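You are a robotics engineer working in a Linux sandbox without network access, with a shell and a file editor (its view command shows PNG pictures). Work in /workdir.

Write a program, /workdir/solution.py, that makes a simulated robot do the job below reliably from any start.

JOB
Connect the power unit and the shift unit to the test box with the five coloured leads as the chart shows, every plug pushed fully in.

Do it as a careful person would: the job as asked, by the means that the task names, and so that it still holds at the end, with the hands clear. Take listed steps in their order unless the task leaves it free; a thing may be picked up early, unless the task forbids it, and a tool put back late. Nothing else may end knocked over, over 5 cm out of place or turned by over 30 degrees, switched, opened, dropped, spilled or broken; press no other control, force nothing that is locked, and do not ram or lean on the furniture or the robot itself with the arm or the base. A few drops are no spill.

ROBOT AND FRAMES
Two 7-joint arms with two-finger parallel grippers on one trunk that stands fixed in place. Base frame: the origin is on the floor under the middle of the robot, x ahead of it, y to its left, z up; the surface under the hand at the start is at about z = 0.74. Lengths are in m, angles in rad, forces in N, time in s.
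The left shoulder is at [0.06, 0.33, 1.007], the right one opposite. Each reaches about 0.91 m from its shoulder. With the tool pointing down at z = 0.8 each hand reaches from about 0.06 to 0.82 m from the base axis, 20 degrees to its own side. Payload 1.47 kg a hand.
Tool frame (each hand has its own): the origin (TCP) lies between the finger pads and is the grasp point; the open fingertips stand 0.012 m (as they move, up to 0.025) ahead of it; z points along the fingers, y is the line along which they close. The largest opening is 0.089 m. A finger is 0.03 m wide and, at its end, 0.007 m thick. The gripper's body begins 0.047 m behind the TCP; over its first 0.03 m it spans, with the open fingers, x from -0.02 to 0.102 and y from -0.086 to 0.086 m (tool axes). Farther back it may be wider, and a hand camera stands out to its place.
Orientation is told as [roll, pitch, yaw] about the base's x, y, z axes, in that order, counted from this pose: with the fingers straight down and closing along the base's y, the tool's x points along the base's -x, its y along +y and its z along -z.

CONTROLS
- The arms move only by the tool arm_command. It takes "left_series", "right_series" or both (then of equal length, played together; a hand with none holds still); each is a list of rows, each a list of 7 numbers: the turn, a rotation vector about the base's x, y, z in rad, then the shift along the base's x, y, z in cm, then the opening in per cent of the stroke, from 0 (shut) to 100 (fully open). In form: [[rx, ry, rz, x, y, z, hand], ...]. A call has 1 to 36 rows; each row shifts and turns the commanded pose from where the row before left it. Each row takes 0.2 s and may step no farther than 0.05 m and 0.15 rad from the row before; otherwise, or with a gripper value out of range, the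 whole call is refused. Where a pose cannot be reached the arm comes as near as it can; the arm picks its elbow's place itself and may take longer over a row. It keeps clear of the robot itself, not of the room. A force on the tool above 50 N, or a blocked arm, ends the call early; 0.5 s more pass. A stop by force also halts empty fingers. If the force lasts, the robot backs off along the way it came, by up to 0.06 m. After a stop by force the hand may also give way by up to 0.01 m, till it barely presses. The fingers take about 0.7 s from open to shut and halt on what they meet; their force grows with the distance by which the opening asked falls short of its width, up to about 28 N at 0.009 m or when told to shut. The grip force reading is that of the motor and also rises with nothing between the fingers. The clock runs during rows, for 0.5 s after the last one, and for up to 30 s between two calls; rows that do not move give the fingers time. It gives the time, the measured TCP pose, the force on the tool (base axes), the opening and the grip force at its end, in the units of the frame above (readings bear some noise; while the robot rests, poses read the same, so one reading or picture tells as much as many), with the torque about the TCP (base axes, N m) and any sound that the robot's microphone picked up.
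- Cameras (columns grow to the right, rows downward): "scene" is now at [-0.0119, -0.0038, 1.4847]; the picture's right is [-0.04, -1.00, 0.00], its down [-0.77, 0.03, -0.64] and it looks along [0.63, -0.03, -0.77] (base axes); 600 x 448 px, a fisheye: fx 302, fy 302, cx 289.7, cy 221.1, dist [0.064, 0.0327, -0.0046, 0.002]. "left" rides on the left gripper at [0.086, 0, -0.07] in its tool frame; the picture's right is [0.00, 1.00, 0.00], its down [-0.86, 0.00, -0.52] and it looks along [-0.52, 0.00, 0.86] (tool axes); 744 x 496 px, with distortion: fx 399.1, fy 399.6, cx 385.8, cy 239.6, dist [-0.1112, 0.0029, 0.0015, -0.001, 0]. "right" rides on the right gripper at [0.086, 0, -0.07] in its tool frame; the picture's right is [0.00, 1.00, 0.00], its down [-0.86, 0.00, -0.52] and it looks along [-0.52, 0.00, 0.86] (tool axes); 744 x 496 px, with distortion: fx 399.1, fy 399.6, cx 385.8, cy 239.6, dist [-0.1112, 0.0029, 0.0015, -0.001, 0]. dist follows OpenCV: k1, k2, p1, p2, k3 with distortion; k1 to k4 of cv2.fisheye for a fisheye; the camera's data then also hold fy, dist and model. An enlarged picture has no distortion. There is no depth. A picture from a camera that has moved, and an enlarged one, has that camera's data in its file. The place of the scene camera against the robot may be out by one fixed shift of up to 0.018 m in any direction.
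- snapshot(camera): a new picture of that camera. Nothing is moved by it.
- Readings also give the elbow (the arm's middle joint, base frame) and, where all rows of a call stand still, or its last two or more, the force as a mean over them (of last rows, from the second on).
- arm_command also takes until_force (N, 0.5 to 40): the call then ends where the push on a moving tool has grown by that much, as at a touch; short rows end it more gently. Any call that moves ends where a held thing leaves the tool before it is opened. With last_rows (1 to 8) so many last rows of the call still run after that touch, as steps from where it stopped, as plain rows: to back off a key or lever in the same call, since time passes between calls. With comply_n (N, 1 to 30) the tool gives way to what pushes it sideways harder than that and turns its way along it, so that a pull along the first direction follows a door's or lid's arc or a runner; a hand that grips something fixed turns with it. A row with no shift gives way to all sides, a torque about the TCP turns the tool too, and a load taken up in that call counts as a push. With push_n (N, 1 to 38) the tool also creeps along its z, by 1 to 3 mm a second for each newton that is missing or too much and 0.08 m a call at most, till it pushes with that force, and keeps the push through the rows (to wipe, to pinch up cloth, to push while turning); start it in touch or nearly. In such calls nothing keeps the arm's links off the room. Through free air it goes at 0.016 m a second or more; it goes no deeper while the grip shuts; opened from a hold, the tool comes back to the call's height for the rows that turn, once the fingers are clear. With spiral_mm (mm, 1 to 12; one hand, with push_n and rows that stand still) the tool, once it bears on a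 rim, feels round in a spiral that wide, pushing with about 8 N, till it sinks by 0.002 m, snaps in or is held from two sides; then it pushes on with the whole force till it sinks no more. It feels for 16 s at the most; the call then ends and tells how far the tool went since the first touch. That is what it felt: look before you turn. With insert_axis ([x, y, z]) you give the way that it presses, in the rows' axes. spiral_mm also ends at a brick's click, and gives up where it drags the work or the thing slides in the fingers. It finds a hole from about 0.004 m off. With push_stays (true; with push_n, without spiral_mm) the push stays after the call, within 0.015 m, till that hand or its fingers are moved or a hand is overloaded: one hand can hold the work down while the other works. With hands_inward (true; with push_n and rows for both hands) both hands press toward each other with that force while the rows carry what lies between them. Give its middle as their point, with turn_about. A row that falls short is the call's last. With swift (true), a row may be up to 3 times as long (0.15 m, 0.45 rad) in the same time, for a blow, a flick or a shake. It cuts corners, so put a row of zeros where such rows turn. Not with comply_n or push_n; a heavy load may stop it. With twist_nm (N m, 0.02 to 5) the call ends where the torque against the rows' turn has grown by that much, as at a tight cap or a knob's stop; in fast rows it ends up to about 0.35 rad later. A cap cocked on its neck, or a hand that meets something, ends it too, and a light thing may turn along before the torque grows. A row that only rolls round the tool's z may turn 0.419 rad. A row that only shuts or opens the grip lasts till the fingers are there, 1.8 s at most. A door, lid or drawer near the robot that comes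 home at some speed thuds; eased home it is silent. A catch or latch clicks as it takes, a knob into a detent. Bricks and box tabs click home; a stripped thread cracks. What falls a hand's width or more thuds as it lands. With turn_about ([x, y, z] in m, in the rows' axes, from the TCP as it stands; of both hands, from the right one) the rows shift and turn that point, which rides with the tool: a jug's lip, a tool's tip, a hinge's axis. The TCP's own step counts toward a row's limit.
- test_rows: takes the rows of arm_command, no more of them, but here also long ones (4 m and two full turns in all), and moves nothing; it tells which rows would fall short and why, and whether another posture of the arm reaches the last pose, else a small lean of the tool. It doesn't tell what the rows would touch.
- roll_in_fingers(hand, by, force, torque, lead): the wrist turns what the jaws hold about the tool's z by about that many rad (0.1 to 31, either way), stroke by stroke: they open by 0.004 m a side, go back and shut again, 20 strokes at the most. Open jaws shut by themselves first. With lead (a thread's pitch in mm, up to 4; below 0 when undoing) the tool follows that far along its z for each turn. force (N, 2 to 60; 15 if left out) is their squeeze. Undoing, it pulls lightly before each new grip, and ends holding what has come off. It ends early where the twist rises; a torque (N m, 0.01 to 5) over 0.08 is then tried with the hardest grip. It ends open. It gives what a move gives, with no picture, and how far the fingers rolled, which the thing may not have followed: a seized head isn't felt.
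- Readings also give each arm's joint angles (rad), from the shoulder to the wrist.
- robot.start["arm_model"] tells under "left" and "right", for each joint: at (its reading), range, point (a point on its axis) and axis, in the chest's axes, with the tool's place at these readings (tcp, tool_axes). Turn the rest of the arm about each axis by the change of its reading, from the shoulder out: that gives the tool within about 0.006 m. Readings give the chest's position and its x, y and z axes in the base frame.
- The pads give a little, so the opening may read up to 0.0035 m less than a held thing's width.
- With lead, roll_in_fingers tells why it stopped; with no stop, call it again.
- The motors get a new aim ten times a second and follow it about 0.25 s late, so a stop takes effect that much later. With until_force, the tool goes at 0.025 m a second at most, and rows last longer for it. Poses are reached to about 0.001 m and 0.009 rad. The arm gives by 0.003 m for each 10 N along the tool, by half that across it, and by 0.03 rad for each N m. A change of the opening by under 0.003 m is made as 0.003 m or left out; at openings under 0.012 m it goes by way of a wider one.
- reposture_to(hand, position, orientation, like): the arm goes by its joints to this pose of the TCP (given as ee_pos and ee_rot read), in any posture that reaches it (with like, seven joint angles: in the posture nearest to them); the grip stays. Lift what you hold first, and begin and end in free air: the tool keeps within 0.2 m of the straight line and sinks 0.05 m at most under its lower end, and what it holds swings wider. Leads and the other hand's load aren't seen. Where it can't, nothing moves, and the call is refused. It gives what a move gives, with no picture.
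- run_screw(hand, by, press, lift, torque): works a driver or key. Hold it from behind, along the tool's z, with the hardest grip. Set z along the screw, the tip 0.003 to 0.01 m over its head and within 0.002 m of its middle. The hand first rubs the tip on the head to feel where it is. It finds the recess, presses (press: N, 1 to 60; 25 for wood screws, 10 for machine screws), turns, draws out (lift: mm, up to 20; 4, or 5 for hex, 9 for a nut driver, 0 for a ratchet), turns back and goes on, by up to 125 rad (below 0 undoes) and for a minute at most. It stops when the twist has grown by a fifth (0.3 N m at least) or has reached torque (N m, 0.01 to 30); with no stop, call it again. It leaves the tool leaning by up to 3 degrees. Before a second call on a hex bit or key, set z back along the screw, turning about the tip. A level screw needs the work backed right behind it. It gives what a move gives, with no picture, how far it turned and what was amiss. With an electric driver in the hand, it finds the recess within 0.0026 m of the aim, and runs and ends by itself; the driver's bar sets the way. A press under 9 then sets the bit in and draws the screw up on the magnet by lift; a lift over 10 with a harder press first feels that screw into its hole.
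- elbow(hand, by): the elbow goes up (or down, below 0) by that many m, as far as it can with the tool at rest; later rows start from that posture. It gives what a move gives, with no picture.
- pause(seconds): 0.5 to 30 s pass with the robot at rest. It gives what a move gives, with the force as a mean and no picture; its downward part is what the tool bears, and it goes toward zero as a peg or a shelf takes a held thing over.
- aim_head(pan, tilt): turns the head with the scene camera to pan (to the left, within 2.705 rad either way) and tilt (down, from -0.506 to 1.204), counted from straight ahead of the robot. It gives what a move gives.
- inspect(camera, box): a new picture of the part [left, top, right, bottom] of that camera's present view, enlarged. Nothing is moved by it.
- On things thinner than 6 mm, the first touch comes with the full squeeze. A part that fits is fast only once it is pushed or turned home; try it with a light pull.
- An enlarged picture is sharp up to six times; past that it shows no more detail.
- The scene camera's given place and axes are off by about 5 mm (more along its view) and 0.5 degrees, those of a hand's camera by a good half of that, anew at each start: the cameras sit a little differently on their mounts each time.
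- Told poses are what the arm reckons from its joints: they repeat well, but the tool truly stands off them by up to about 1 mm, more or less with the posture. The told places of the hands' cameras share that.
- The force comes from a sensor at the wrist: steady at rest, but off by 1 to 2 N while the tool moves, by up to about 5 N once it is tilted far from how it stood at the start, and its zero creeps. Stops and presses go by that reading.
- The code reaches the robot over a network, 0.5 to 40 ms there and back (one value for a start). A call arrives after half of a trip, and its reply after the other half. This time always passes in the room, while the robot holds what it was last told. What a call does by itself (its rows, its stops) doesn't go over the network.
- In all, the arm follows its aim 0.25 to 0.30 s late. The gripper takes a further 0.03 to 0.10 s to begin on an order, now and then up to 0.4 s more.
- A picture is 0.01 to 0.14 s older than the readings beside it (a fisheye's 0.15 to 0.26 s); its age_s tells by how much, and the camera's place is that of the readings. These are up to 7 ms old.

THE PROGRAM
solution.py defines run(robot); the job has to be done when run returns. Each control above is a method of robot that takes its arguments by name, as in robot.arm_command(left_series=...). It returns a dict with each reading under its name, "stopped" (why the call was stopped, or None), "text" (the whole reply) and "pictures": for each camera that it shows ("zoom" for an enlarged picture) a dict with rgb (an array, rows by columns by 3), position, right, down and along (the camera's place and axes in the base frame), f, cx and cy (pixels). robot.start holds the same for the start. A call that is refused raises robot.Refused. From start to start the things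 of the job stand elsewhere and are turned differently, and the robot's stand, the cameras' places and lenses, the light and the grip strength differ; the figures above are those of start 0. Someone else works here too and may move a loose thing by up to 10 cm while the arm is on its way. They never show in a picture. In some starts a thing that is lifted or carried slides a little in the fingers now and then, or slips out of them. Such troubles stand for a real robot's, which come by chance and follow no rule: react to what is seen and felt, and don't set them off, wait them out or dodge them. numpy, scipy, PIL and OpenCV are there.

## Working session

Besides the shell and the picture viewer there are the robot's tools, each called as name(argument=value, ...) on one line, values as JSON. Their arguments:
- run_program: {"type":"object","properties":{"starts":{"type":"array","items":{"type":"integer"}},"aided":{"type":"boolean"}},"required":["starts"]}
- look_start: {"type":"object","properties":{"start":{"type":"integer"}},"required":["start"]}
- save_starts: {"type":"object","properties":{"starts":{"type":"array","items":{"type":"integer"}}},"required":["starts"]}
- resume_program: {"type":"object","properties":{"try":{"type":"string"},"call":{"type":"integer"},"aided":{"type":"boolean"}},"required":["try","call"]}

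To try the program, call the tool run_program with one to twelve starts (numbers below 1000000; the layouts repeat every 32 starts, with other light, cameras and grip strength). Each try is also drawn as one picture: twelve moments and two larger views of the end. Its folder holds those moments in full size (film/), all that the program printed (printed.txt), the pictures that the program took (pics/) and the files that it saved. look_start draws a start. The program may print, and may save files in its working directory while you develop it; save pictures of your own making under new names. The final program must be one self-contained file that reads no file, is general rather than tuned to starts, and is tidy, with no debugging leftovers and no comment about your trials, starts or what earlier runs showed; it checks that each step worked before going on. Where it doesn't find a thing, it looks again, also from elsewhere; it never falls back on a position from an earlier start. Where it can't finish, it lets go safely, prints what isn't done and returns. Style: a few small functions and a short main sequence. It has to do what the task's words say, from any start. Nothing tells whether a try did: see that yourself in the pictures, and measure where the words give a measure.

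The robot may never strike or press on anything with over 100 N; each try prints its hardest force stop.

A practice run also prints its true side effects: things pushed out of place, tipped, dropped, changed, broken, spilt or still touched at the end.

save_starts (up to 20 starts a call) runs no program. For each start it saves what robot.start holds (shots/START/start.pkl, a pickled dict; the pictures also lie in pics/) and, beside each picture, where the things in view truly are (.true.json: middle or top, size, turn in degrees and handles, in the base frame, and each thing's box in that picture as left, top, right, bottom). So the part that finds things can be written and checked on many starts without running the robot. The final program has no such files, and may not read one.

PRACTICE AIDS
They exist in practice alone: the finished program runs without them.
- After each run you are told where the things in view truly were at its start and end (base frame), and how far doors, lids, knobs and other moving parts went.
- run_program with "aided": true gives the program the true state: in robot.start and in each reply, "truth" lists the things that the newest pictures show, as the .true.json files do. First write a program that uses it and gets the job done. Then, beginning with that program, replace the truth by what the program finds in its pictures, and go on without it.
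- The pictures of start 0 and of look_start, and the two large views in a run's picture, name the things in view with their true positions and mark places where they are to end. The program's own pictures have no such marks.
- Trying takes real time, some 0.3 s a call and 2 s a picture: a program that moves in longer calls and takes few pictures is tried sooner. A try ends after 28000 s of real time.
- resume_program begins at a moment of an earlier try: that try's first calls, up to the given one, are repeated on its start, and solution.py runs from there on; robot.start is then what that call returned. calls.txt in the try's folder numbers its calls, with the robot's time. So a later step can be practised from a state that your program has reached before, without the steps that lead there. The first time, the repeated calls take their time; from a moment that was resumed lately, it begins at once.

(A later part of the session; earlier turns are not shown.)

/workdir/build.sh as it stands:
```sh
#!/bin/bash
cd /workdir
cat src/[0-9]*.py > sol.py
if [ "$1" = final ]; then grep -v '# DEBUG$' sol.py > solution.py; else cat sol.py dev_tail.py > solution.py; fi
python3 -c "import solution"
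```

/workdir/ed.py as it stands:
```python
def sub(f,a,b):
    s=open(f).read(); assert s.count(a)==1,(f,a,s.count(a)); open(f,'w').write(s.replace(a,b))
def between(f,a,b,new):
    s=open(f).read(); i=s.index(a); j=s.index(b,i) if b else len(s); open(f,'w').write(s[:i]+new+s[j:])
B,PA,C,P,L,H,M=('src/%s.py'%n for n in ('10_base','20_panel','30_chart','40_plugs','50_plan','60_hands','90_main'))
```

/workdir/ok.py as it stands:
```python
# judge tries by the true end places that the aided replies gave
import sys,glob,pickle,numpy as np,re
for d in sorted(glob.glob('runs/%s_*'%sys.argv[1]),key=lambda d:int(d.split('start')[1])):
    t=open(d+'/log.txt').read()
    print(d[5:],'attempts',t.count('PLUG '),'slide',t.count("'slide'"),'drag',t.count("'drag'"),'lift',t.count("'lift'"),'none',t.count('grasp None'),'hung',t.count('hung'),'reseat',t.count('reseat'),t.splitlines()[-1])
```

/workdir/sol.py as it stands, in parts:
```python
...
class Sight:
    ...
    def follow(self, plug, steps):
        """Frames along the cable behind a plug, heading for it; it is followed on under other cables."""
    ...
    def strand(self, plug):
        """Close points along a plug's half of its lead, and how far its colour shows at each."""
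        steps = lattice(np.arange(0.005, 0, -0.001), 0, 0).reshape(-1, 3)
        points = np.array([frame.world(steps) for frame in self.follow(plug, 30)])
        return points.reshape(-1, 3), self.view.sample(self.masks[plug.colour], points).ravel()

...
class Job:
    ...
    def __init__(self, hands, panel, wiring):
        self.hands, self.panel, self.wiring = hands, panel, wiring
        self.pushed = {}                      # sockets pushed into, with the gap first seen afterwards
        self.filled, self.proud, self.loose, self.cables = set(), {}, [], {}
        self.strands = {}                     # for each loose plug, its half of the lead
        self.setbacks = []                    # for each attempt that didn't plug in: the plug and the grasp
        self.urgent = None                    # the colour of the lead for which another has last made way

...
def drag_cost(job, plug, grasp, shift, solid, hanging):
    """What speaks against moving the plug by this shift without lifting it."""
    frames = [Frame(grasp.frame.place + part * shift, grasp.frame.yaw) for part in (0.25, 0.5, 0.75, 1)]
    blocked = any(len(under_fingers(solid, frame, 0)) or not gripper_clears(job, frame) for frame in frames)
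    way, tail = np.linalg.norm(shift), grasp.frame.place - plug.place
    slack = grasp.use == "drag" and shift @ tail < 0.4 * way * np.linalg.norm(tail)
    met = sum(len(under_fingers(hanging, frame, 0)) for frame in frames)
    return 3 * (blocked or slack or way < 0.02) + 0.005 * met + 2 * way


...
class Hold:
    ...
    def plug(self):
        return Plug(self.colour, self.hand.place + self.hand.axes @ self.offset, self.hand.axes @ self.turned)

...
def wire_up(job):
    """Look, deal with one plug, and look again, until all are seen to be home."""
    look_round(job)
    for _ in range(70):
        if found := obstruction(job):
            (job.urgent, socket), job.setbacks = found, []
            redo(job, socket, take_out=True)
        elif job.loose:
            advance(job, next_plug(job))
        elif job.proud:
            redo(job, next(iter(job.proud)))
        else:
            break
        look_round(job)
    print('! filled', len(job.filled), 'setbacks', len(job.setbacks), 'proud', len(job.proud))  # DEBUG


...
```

View /workdir/view/a.png

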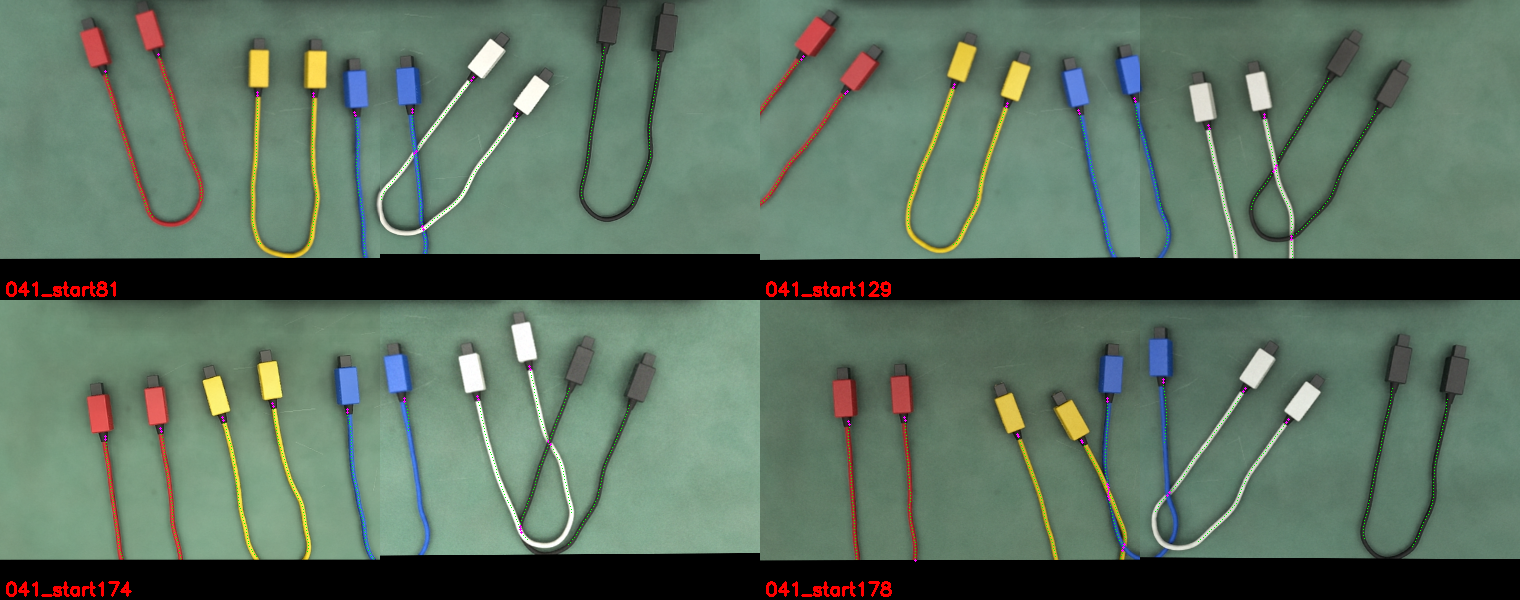

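```bash
cd /workdir && cp -r src src_v5 && cat > /tmp/e.py <<'E'
from ed import *
sub(P,'''        """Close points along a plug's half of its lead, and how far its colour shows at each."""''','''        """Close points along the cable behind a plug, and how far its colour shows at each."""''')
sub(P,'self.follow(plug, 30)','self.follow(plug, 21)')
sub(L,"# for each loose plug, its half of the lead","# for each loose plug, the cable behind it")
sub(L,'''    """What speaks against moving the plug by this shift without lifting it."""
''','''    """What speaks against moving the plug by this shift without lifting it; one that springs back has to go farther."""
    enough = np.interp(sum(earlier.colour == plug.colour for earlier, _ in job.setbacks), [2, 6], [0.02, 0.06])
''')
sub(L,'slack or way < 0.02)','slack or way < enough)')
sub(M,'range(70)','range(90)')
E
PYTHONPATH=.:$PYTHONPATH python3 /tmp/e.py && ./build.sh && awk 'length>120 && !/DEBUG/' sol.py; grep -n -E 'PLUG|shove' runs/042_start81/log.txt | head -90
```

```text
12:PLUG black right [-0.0247 -0.226 ] -7 -> -0.09 45  
32:PLUG black right [-0.038  -0.2656] -34 -> -0.245 66  
52:PLUG white right [-0.0949 -0.1508] -36 -> -0.295 87  
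71:PLUG blue right [-0.0885 -0.0892] 46 -> -0.195 107  
94:PLUG blue left [-0.0986  0.0053] 49 -> -0.0 132  
113:PLUG white right [-0.016 -0.064] 0 -> -0.045 153  
126:PLUG white right [-0.016 -0.064] 0 -> -0.045 163  
138:PLUG unplug black 173
155:PLUG white right [-0.0253 -0.0886] 39 -> -0.045 189  
160:   shove [-38. -38.] [-37. -37.] 
173:PLUG white right [-0.0451 -0.1082] 22 -> -0.045 206  
178:   shove [-13. -25.] [-11. -25.] 
191:PLUG white right [-0.0436 -0.1187] 15 -> -0.045 223  
196:   shove [-13. -25.] [-12. -26.] 
209:PLUG white right [-0.0502 -0.1243] 11 -> -0.045 239  
214:   shove [-13. -25.] [ -8. -18.] : the force on the tool passed its limit
227:PLUG white right [-0.051  -0.1348] 4 -> -0.045 256  
232:   shove [-25. -13.] [-11.  -5.] : the force on the tool changed by as mu
245:PLUG white right [-0.0508 -0.1296] 7 -> -0.045 273  
263:PLUG black right [-0.0491 -0.1109] 8 -> -0.09 290  
268:   shove [-13.  25.] [-1.  2.]  the force on the tool changed by as muc
281:PLUG black right [-0.0476 -0.1108] 9 -> -0.09 307  
286:   shove [-13.  25.] [-11.  25.] 
299:PLUG red left [-0.0495  0.2824] 18 -> 0.263 324  
319:PLUG red left [-0.0323  0.2294] 13 -> 0.045 345  
340:PLUG yellow left [-0.0698  0.1222] -1 -> 0.207 367  
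360:PLUG yellow right [-0.0605  0.0677] -32 -> 0.09 388  
383:PLUG yellow right [-0.0596  0.071 ] -33 -> 0.09 411  
404:PLUG yellow right [-0.0604  0.0717] -35 -> 0.09 431  
425:PLUG yellow left [-0.0496  0.1063] -23 -> 0.09 450  
445:PLUG black right [-0.0473 -0.1099] 8 -> -0.09 471  
452:   shove [-50.  13.] [-52.  11.] 
465:PLUG white right [-0.1003 -0.1044] 8 -> -0.045 491  
470:   shove [ 25. -25.] [ 25. -24.] 
483:PLUG white right [-0.0787 -0.1132] 15 -> -0.045 509  
488:   shove [ 13. -25.] [ 11. -25.] 
501:PLUG white right [-0.0691 -0.1322] 6 -> -0.045 526  
506:   shove [ 13. -25.] [ 11. -24.] 
519:PLUG black right [-0.0674 -0.1227] 14 -> -0.09 543  
524:   shove [-38.  13.] [-36.  12.] 
537:PLUG white right [-0.0901 -0.1268] 2 -> -0.045 560  
542:   shove [ 37. -13.] [ 36. -12.] 
555:PLUG black right [-0.0674 -0.119 ] 15 -> -0.09 578  
560:   shove [-13.  25.] [-11.  25.] 
573:PLUG white right [-0.0613 -0.1105] 13 -> -0.045 595  
591:PLUG white right [-0.0608 -0.1102] 14 -> -0.045 612  
596:   shove [  0. -25.] [  1. -25.] : the force on the tool changed by as mu
609:PLUG black right [-0.0743 -0.1093] 18 -> -0.09 629  
614:   shove [ 0. 25.] [-0. 24.] 
627:PLUG white right [-0.0601 -0.1016] 19 -> -0.045 646  
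632:   shove [  0. -25.] [  0. -25.] : the force on the tool changed by as mu
645:PLUG black right [-0.0718 -0.1069] 18 -> -0.09 663  
650:   shove [-37.   0.] [-38.   0.] 
663:PLUG black right [-0.103 -0.1  ] 17 -> -0.09 680  
679:PLUG black right [-0.1031 -0.1003] 17 -> -0.09 694  
684:   shove [38. 38.] [2. 3.]  the force on the tool passed its limit 
697:PLUG white right [-0.0913 -0.1148] 10 -> -0.045 711  
715:PLUG black right [-0.1027 -0.0966] 20 -> -0.09 728  
731:PLUG black right [-0.1027 -0.0967] 20 -> -0.09 742  
736:   shove [37. 38.] [8. 7.] : the force on the tool changed by as mu
749:PLUG white right [-0.0857 -0.1081] 11 -> -0.045 759  
754:   shove [ 25. -25.] [ 24. -25.] 
767:PLUG black right [-0.0771 -0.1085] 18 -> -0.09 777  
774:   shove [-37.  13.] [-36.  12.] 
787:PLUG white right [-0.1056 -0.103 ] 10 -> -0.045 797  
792:   shove [ -37. -100.] [-41. -93.] : the force on the tool changed by as mu
805:PLUG white right [-0.1475 -0.1367] 41 -> -0.045 815  
810:   shove [ 13. -88.] [  8. -68.] : the force on the tool changed by as mu
823:PLUG white right [-0.1458 -0.1619] 52 -> -0.045 832  
828:   shove [62. 25.] [27. 12.] : the force on the tool changed by as mu
841:PLUG white right [-0.1204 -0.1501] 51 -> -0.045 849  
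846:   shove [38. 25.] [37. 23.] 
859:PLUG white right [-0.0855 -0.13  ] 48 -> -0.045 867  
879:PLUG black right [-0.0931 -0.0625] 29 -> -0.09 888  
902:PLUG black right [-0.033  -0.0962] 3 -> -0.09 910  
921:PLUG reseat blue 932
935:PLUG reseat red 947
949:PLUG reseat white 962
```

```bash
cd /workdir && cat exp_tail.py; cat dev_tail.py; sed -n 183,192p runs/042_start81/calls.txt | cut -c1-150
```

```text
def _run(robot):
    job = restore(robot, '037_start178')
    wire_up(job)
    for hand in job.hands: withdraw(hand)
    print('!', job.undone())

# ======== development wrapper
import pickle as _pickle, time as _time, traceback as _tb
class _Rec:
    def __init__(s, robot):
        s._r=robot; s.start=robot.start; s.Refused=robot.Refused; s.log=[]; s.n=0
        s.truth=robot.start.get('truth')
    def __getattr__(s,name):
        f=getattr(s._r,name)
        def call(**kw):
            s.n+=1
            r=f(**kw)
            if r.get('truth'): s.truth=r['truth']
            q=dict(r); q['pictures']={c:{k:v for k,v in p.items() if k!='rgb'} for c,p in r['pictures'].items()}
            s.log.append((name,kw,q))
            return r
        return call
_run=run
def run(robot):
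    global REC
    np.set_printoptions(precision=4,suppress=True,linewidth=200)
    REC=rec=_Rec(robot)
    import io,sys
    out=sys.stdout; f=open('log.txt','w'); sys.stdout=f
    t=_time.process_time()
    try: _run(rec)
    except Exception:
        _tb.print_exc(file=f); _tb.print_exc(file=out)
    finally:
        print('cpu',_time.process_time()-t)
        sys.stdout=out; f.close()
        _pickle.dump((robot.start,rec.log),open('rec.pkl','wb'))
        print(''.join(l for l in open('log.txt') if l.startswith('!'))[-1200:])
def truth_of(plug):
    ts=[t for t in (REC.truth or []) if t['name']==plug.colour+' plug']
    if not ts: return ''
    mid=plug.world([0.006,0,0])
    t=min(ts,key=lambda t:np.linalg.norm(mid-t['centre']))
    return 'truth d=%s dyaw=%.0f tilt=%s'%(np.round(1000*(np.array(t['centre'])-mid)@plug.axes,1),np.degrees(wrapped(np.radians(t['yaw']+90)-plug.frame.yaw)),t.get('tilt'))
def restore(robot,d):
    import sys; sys.path.insert(0,'/workdir')
    from tools import Replay
    r=Replay('/workdir/runs/'+d); job=prepare(r,[Hand(r,s) for s in SIDES])
    for h in job.hands: h.robot=robot; h.read(robot.start); h.opening=h.width if h.width>0.025 else 0
    job.pushed={s:None for s in job.wiring}
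    return job
183 327.1 s arm_command
184 327.1 s inspect
185 327.1 s inspect
186 327.2 s inspect
187 327.3 s inspect
188 330.8 s arm_command
189 330.8 s test_rows
190 332.8 s arm_command
191 332.8 s inspect
192 334.1 s arm_command
```

```bash
cd /workdir && sed -i "s/037_start178/042_start81/" exp_tail.py && cat sol.py dev_tail.py exp_tail.py > solution.py && sed -n 172,184p runs/042_start81/calls.txt
```

```text
172 298.8 s arm_command
173 298.8 s test_rows
174 300.1 s arm_command
175 301.3 s arm_command
176 304.6 s arm_command
177 306.0 s arm_command
178 308.9 s arm_command
179 315.2 s arm_command
180 316.6 s arm_command
181 322.2 s arm_command
182 323.5 s arm_command
183 327.1 s arm_command
184 327.1 s inspect
```

resume_program(try="042_start81", call=183, aided=true)

```text
start 81: the program ran to its end; ended at 805 s after 259 calls; force stops 0; side effects: none; picture: runs/043_start81/film.png
truly, at the start (base frame, m): red lead middle [0.375, 0.171, 0.743]; red plug middle [0.481, 0.234, 0.747], turned -72.0 degrees; red plug middle [0.497, 0.18, 0.747], turned -72.0 degrees; yellow lead middle [0.341, 0.045, 0.743]; yellow plug middle [0.461, 0.072, 0.747], turned -91.0 degrees; yellow plug middle [0.46, 0.016, 0.747], turned -91.0 degrees; blue lead middle [0.323, -0.061, 0.744]; blue plug middle [0.444, -0.08, 0.748], turned -85.0 degrees; blue plug middle [0.442, -0.024, 0.747], turned -86.0 degrees; white lead middle [0.357, -0.111, 0.744]; white plug middle [0.434, -0.205, 0.747], turned -126.0 degrees; white plug middle [0.47, -0.161, 0.747], turned -128.0 degrees; black lead middle [0.382, -0.289, 0.743]; black plug middle [0.497, -0.333, 0.747], turned -98.0 degrees; black plug middle [0.504, -0.278, 0.747], turned -98.0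 degrees
truly, at the end (base frame, m): red lead middle [0.408, 0.104, 0.768]; red plug middle [0.513, 0.213, 0.782], turned -89.0 degrees; red plug middle [0.513, -0.005, 0.782], turned -90.0 degrees; yellow lead middle [0.398, 0.097, 0.762]; yellow plug middle [0.513, 0.157, 0.782], turned -90.0 degrees; yellow plug middle [0.513, 0.04, 0.782], turned -90.0 degrees; blue lead middle [0.414, -0.154, 0.764]; blue plug middle [0.513, -0.245, 0.782], turned -90.0 degrees; blue plug middle [0.513, -0.05, 0.782], turned -89.0 degrees; white lead middle [0.415, -0.215, 0.766]; white plug middle [0.513, -0.344, 0.782], turned -91.0 degrees; white plug middle [0.513, -0.095, 0.782], turned -89.0 degrees; black lead middle [0.407, -0.23, 0.762]; black plug middle [0.513, -0.295, 0.782], turned -90.0 degrees; black plug middle [0.513, -0.14, 0.782], turned -90.0 degrees
! filled 10 setbacks 7 proud 0
! set()
```

```bash
cd /workdir && ./build.sh && python3 ok.py 043
```

```text
043_start81 attempts 13 slide 3 drag 3 lift 1 none 0 hung 0 reseat 0 cpu 16.571236044000003
```

run_program(starts=[113,145,206,270,161,101,274,107], aided=true)

```text
start 113: the program ran to its end; ended at 2155 s after 1549 calls; force stops 0; side effects: none; picture: runs/044_start113/film.png
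truly, at the start (base frame, m): red lead middle [0.375, 0.171, 0.743]; red plug middle [0.481, 0.234, 0.747], turned -72.0 degrees; red plug middle [0.497, 0.18, 0.747], turned -72.0 degrees; yellow lead middle [0.341, 0.045, 0.743]; yellow plug middle [0.461, 0.072, 0.747], turned -91.0 degrees; yellow plug middle [0.46, 0.016, 0.747], turned -91.0 degrees; blue lead middle [0.323, -0.061, 0.744]; blue plug middle [0.444, -0.08, 0.748], turned -85.0 degrees; blue plug middle [0.442, -0.024, 0.747], turned -86.0 degrees; white lead middle [0.357, -0.111, 0.744]; white plug middle [0.434, -0.205, 0.747], turned -126.0 degrees; white plug middle [0.47, -0.161, 0.747], turned -128.0 degrees; black lead middle [0.382, -0.289, 0.743]; black plug middle [0.497, -0.333, 0.747], turned -98.0 degrees; black plug middle [0.504, -0.278, 0.747], turned -98.0 degrees
truly, at the end (base frame, m): red lead middle [0.408, 0.104, 0.768]; red plug middle [0.513, 0.213, 0.782], turned -89.0 degrees; red plug middle [0.513, -0.005, 0.782], turned -90.0 degrees; yellow lead middle [0.398, 0.097, 0.762]; yellow plug middle [0.513, 0.157, 0.782], turned -90.0 degrees; yellow plug middle [0.513, 0.04, 0.782], turned -90.0 degrees; blue lead middle [0.411, -0.162, 0.763]; blue plug middle [0.513, -0.245, 0.782], turned -90.0 degrees; blue plug middle [0.513, -0.05, 0.782], turned -88.0 degrees; white lead middle [0.418, -0.212, 0.765]; white plug middle [0.513, -0.344, 0.782], turned -91.0 degrees; white plug middle [0.513, -0.095, 0.782], turned -89.0 degrees; black lead middle [0.417, -0.214, 0.754]; black plug middle [0.513, -0.295, 0.783], turned -90.0 degrees; black plug middle [0.536, -0.191, 0.747], turned -99.0 degrees
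! filled 9 setbacks 5 proud 0

start 145: the program ran to its end; ended at 670 s after 349 calls; force stops 0; side effects: none; picture: runs/044_start145/film.png
truly, at the start (base frame, m): red lead middle [0.375, 0.171, 0.743]; red plug middle [0.481, 0.234, 0.747], turned -72.0 degrees; red plug middle [0.497, 0.18, 0.747], turned -72.0 degrees; yellow lead middle [0.341, 0.045, 0.743]; yellow plug middle [0.461, 0.072, 0.747], turned -91.0 degrees; yellow plug middle [0.46, 0.016, 0.747], turned -91.0 degrees; blue lead middle [0.323, -0.061, 0.744]; blue plug middle [0.444, -0.08, 0.748], turned -85.0 degrees; blue plug middle [0.442, -0.024, 0.747], turned -86.0 degrees; white lead middle [0.357, -0.111, 0.744]; white plug middle [0.434, -0.205, 0.747], turned -126.0 degrees; white plug middle [0.47, -0.161, 0.747], turned -128.0 degrees; black lead middle [0.382, -0.289, 0.743]; black plug middle [0.497, -0.333, 0.747], turned -98.0 degrees; black plug middle [0.504, -0.278, 0.747], turned -98.0 degrees
truly, at the end (base frame, m): red lead middle [0.408, 0.104, 0.768]; red plug middle [0.513, 0.213, 0.782], turned -90.0 degrees; red plug middle [0.513, -0.005, 0.782], turned -91.0 degrees; yellow lead middle [0.398, 0.097, 0.763]; yellow plug middle [0.513, 0.157, 0.782], turned -90.0 degrees; yellow plug middle [0.513, 0.04, 0.782], turned -90.0 degrees; blue lead middle [0.415, -0.154, 0.762]; blue plug middle [0.513, -0.245, 0.782], turned -90.0 degrees; blue plug middle [0.513, -0.05, 0.782], turned -89.0 degrees; white lead middle [0.419, -0.207, 0.768]; white plug middle [0.513, -0.344, 0.782], turned -93.0 degrees; white plug middle [0.513, -0.095, 0.782], turned -90.0 degrees; black lead middle [0.406, -0.199, 0.763]; black plug middle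 [0.513, -0.294, 0.782], turned -91.0 degrees; black plug middle [0.513, -0.14, 0.782], turned -90.0 degrees
! filled 10 setbacks 4 proud 0

start 206: the program ran to its end; ended at 837 s after 428 calls; force stops 0; side effects: none; picture: runs/044_start206/film.png
truly, at the start (base frame, m): red lead middle [0.353, 0.184, 0.743]; red plug middle [0.468, 0.229, 0.747], turned -82.0 degrees; red plug middle [0.476, 0.173, 0.747], turned -82.0 degrees; yellow lead middle [0.377, 0.061, 0.743]; yellow plug middle [0.486, 0.115, 0.747], turned -74.0 degrees; yellow plug middle [0.501, 0.062, 0.747], turned -81.0 degrees; blue lead middle [0.383, -0.059, 0.743]; blue plug middle [0.507, -0.07, 0.747], turned -81.0 degrees; blue plug middle [0.496, -0.014, 0.747], turned -85.0 degrees; white lead middle [0.408, -0.2, 0.744]; white plug middle [0.538, -0.193, 0.747], turned -78.0 degrees; white plug middle [0.508, -0.142, 0.747], turned -79.0 degrees; black lead middle [0.395, -0.239, 0.744]; black plug middle [0.499, -0.31, 0.747], turned -110.0 degrees; black plug middle [0.515, -0.25, 0.747], turned -111.0 degrees
truly, at the end (base frame, m): red lead middle [0.457, 0.104, 0.767]; red plug middle [0.563, 0.213, 0.782], turned -90.0 degrees; red plug middle [0.563, -0.005, 0.782], turned -91.0 degrees; yellow lead middle [0.448, 0.1, 0.762]; yellow plug middle [0.563, 0.157, 0.782], turned -90.0 degrees; yellow plug middle [0.563, 0.04, 0.782], turned -90.0 degrees; blue lead middle [0.455, -0.151, 0.765]; blue plug middle [0.563, -0.245, 0.782], turned -90.0 degrees; blue plug middle [0.563, -0.05, 0.782], turned -90.0 degrees; white lead middle [0.466, -0.217, 0.769]; white plug middle [0.563, -0.345, 0.782], turned -91.0 degrees; white plug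 middle [0.563, -0.095, 0.782], turned -90.0 degrees; black lead middle [0.451, -0.219, 0.761]; black plug middle [0.563, -0.294, 0.782], turned -91.0 degrees; black plug middle [0.563, -0.14, 0.782], turned -89.0 degrees
! filled 10 setbacks 1 proud 0

start 270: the program ran to its end; ended at 778 s after 404 calls; force stops 0; side effects: none; picture: runs/044_start270/film.png
truly, at the start (base frame, m): red lead middle [0.353, 0.184, 0.743]; red plug middle [0.468, 0.229, 0.747], turned -82.0 degrees; red plug middle [0.476, 0.173, 0.747], turned -82.0 degrees; yellow lead middle [0.377, 0.061, 0.743]; yellow plug middle [0.486, 0.115, 0.747], turned -74.0 degrees; yellow plug middle [0.501, 0.062, 0.747], turned -81.0 degrees; blue lead middle [0.383, -0.059, 0.743]; blue plug middle [0.507, -0.07, 0.747], turned -81.0 degrees; blue plug middle [0.496, -0.014, 0.747], turned -85.0 degrees; white lead middle [0.408, -0.2, 0.744]; white plug middle [0.538, -0.193, 0.747], turned -78.0 degrees; white plug middle [0.508, -0.142, 0.747], turned -79.0 degrees; black lead middle [0.395, -0.239, 0.744]; black plug middle [0.499, -0.31, 0.747], turned -110.0 degrees; black plug middle [0.515, -0.25, 0.747], turned -111.0 degrees
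truly, at the end (base frame, m): red lead middle [0.457, 0.104, 0.768]; red plug middle [0.563, 0.213, 0.782], turned -89.0 degrees; red plug middle [0.563, -0.005, 0.782], turned -91.0 degrees; yellow lead middle [0.448, 0.1, 0.763]; yellow plug middle [0.563, 0.157, 0.782], turned -90.0 degrees; yellow plug middle [0.563, 0.04, 0.782], turned -90.0 degrees; blue lead middle [0.456, -0.151, 0.766]; blue plug middle [0.563, -0.245, 0.782], turned -89.0 degrees; blue plug middle [0.563, -0.05, 0.782], turned -90.0 degrees; white lead middle [0.47, -0.211, 0.774]; white plug middle [0.563, -0.344, 0.782], turned -91.0 degrees; white plug middle [0.563, -0.095, 0.783], turned -90.0 degrees; black lead middle [0.45, -0.219, 0.761]; black plug middle [0.563, -0.294, 0.782], turned -91.0 degrees; black plug middle [0.563, -0.14, 0.782], turned -88.0 degrees
! filled 10 setbacks 7 proud 0

start 161: the program ran to its end; ended at 425 s after 256 calls; force stops 0; side effects: none; picture: runs/044_start161/film.png
truly, at the start (base frame, m): red lead middle [0.33, 0.372, 0.743]; red plug middle [0.442, 0.321, 0.747], turned -128.0 degrees; red plug middle [0.408, 0.276, 0.747], turned -128.0 degrees; yellow lead middle [0.296, 0.19, 0.743]; yellow plug middle [0.418, 0.177, 0.747], turned -109.0 degrees; yellow plug middle [0.399, 0.124, 0.747], turned -109.0 degrees; blue lead middle [0.282, 0.014, 0.743]; blue plug middle [0.406, 0.014, 0.747], turned -77.0 degrees; blue plug middle [0.393, 0.068, 0.747], turned -77.0 degrees; white lead middle [0.267, -0.114, 0.744]; white plug middle [0.39, -0.117, 0.748], turned -78.0 degrees; white plug middle [0.379, -0.062, 0.747], turned -80.0 degrees; black lead middle [0.304, -0.166, 0.744]; black plug middle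 [0.392, -0.252, 0.747], turned -120.0 degrees; black plug middle [0.422, -0.204, 0.747], turned -122.0 degrees
truly, at the end (base frame, m): red lead middle [0.359, 0.154, 0.763]; red plug middle [0.463, 0.263, 0.782], turned -90.0 degrees; red plug middle [0.463, 0.045, 0.782], turned -90.0 degrees; yellow lead middle [0.348, 0.148, 0.763]; yellow plug middle [0.463, 0.207, 0.782], turned -90.0 degrees; yellow plug middle [0.463, 0.09, 0.782], turned -90.0 degrees; blue lead middle [0.354, -0.097, 0.767]; blue plug middle [0.463, -0.195, 0.782], turned -90.0 degrees; blue plug middle [0.463, 0.0, 0.782], turned -90.0 degrees; white lead middle [0.365, -0.17, 0.767]; white plug middle [0.463, -0.294, 0.782], turned -91.0 degrees; white plug middle [0.463, -0.045, 0.782], turned -89.0 degrees; black lead middle [0.35, -0.167, 0.763]; black plug middle [0.463, -0.245, 0.782], turned -90.0 degrees; black plug middle [0.463, -0.09, 0.782], turned -90.0 degrees
! filled 10 setbacks 0 proud 0

start 101: the program ran to its end; ended at 522 s after 293 calls; force stops 0; side effects: none; picture: runs/044_start101/film.png
truly, at the start (base frame, m): red lead middle [0.332, 0.051, 0.743]; red plug middle [0.453, 0.073, 0.747], turned -93.0 degrees; red plug middle [0.45, 0.017, 0.747], turned -93.0 degrees; yellow lead middle [0.406, 0.056, 0.751]; yellow plug middle [0.524, 0.077, 0.747], turned -94.0 degrees; yellow plug middle [0.52, 0.021, 0.747], turned -95.0 degrees; blue lead middle [0.403, -0.067, 0.743]; blue plug middle [0.496, -0.147, 0.747], turned -118.0 degrees; blue plug middle [0.522, -0.098, 0.747], turned -118.0 degrees; white lead middle [0.411, -0.206, 0.743]; white plug middle [0.526, -0.249, 0.747], turned -97.0 degrees; white plug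 middle [0.533, -0.194, 0.747], turned -97.0 degrees; black lead middle [0.411, -0.441, 0.743]; black plug middle [0.532, -0.417, 0.747], turned -66.0 degrees; black plug middle [0.509, -0.366, 0.747], turned -65.0 degrees
truly, at the end (base frame, m): red lead middle [0.458, 0.054, 0.765]; red plug middle [0.563, 0.163, 0.782], turned -89.0 degrees; red plug middle [0.563, -0.055, 0.782], turned -90.0 degrees; yellow lead middle [0.451, 0.045, 0.768]; yellow plug middle [0.563, 0.107, 0.782], turned -90.0 degrees; yellow plug middle [0.563, -0.01, 0.782], turned -89.0 degrees; blue lead middle [0.455, -0.197, 0.762]; blue plug middle [0.563, -0.294, 0.782], turned -91.0 degrees; blue plug middle [0.563, -0.1, 0.782], turned -89.0 degrees; white lead middle [0.465, -0.27, 0.768]; white plug middle [0.563, -0.395, 0.782], turned -90.0 degrees; white plug middle [0.563, -0.145, 0.782], turned -90.0 degrees; black lead middle [0.45, -0.269, 0.763]; black plug middle [0.563, -0.345, 0.782], turned -90.0 degrees; black plug middle [0.563, -0.19, 0.782], turned -89.0 degrees
! filled 10 setbacks 2 proud 0

start 274: the program ran to its end; ended at 564 s after 308 calls; force stops 0; side effects: none; picture: runs/044_start274/film.png
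truly, at the start (base frame, m): red lead middle [0.315, 0.358, 0.743]; red plug middle [0.433, 0.393, 0.747], turned -87.0 degrees; red plug middle [0.436, 0.337, 0.747], turned -87.0 degrees; yellow lead middle [0.303, 0.163, 0.744]; yellow plug middle [0.418, 0.233, 0.747], turned -69.0 degrees; yellow plug middle [0.41, 0.173, 0.747], turned -61.0 degrees; blue lead middle [0.345, 0.1, 0.745]; blue plug middle [0.474, 0.077, 0.747], turned -89.0 degrees; blue plug middle [0.455, 0.131, 0.747], turned -93.0 degrees; white lead middle [0.348, 0.026, 0.745]; white plug middle [0.43, -0.065, 0.747], turned -127.0 degrees; white plug middle [0.462, -0.021, 0.747], turned -124.0 degrees; black lead middle [0.343, -0.161, 0.743]; black plug middle [0.455, -0.212, 0.747], turned -101.0 degrees; black plug middle [0.466, -0.157, 0.747], turned -101.0 degrees
truly, at the end (base frame, m): red lead middle [0.409, 0.253, 0.764]; red plug middle [0.513, 0.363, 0.782], turned -90.0 degrees; red plug middle [0.513, 0.145, 0.782], turned -91.0 degrees; yellow lead middle [0.398, 0.248, 0.762]; yellow plug middle [0.513, 0.307, 0.782], turned -89.0 degrees; yellow plug middle [0.513, 0.19, 0.782], turned -90.0 degrees; blue lead middle [0.413, -0.024, 0.765]; blue plug middle [0.513, -0.095, 0.782], turned -90.0 degrees; blue plug middle [0.513, 0.099, 0.782], turned -89.0 degrees; white lead middle [0.416, -0.064, 0.768]; white plug middle [0.513, -0.195, 0.782], turned -90.0 degrees; white plug middle [0.513, 0.055, 0.782], turned -89.0 degrees; black lead middle [0.4, -0.068, 0.762]; black plug middle [0.513, -0.145, 0.782], turned -90.0 degrees; black plug middle [0.513, 0.01, 0.782], turned -89.0 degrees
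! filled 10 setbacks 3 proud 0

start 107: the program ran to its end; ended at 712 s after 395 calls; force stops 0; side effects: none; picture: runs/044_start107/film.png
truly, at the start (base frame, m): red lead middle [0.304, 0.197, 0.743]; red plug middle [0.421, 0.232, 0.747], turned -84.0 degrees; red plug middle [0.426, 0.177, 0.747], turned -89.0 degrees; yellow lead middle [0.314, 0.104, 0.743]; yellow plug middle [0.436, 0.086, 0.747], turned -112.0 degrees; yellow plug middle [0.416, 0.037, 0.747], turned -112.0 degrees; blue lead middle [0.277, -0.092, 0.743]; blue plug middle [0.4, -0.097, 0.747], turned -79.0 degrees; blue plug middle [0.389, -0.042, 0.747], turned -79.0 degrees; white lead middle [0.265, -0.238, 0.746]; white plug middle [0.383, -0.207, 0.748], turned -60.0 degrees; white plug middle [0.358, -0.156, 0.747], turned -62.0 degrees; black lead middle [0.257, -0.27, 0.743]; black plug middle [0.378, -0.305, 0.747], turned -96.0 degrees; black plug middle [0.372, -0.262, 0.747], turned -102.0 degrees
truly, at the end (base frame, m): red lead middle [0.357, 0.104, 0.768]; red plug middle [0.463, 0.213, 0.782], turned -89.0 degrees; red plug middle [0.463, -0.005, 0.782], turned -91.0 degrees; yellow lead middle [0.348, 0.1, 0.762]; yellow plug middle [0.463, 0.157, 0.782], turned -90.0 degrees; yellow plug middle [0.463, 0.04, 0.782], turned -90.0 degrees; blue lead middle [0.355, -0.147, 0.762]; blue plug middle [0.463, -0.244, 0.782], turned -91.0 degrees; blue plug middle [0.463, -0.05, 0.782], turned -89.0 degrees; white lead middle [0.365, -0.22, 0.763]; white plug middle [0.463, -0.344, 0.782], turned -91.0 degrees; white plug middle [0.463, -0.095, 0.782], turned -88.0 degrees; black lead middle [0.352, -0.21, 0.763]; black plug middle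 [0.463, -0.295, 0.782], turned -90.0 degrees; black plug middle [0.463, -0.14, 0.782], turned -89.0 degrees
! filled 10 setbacks 8 proud 0
```

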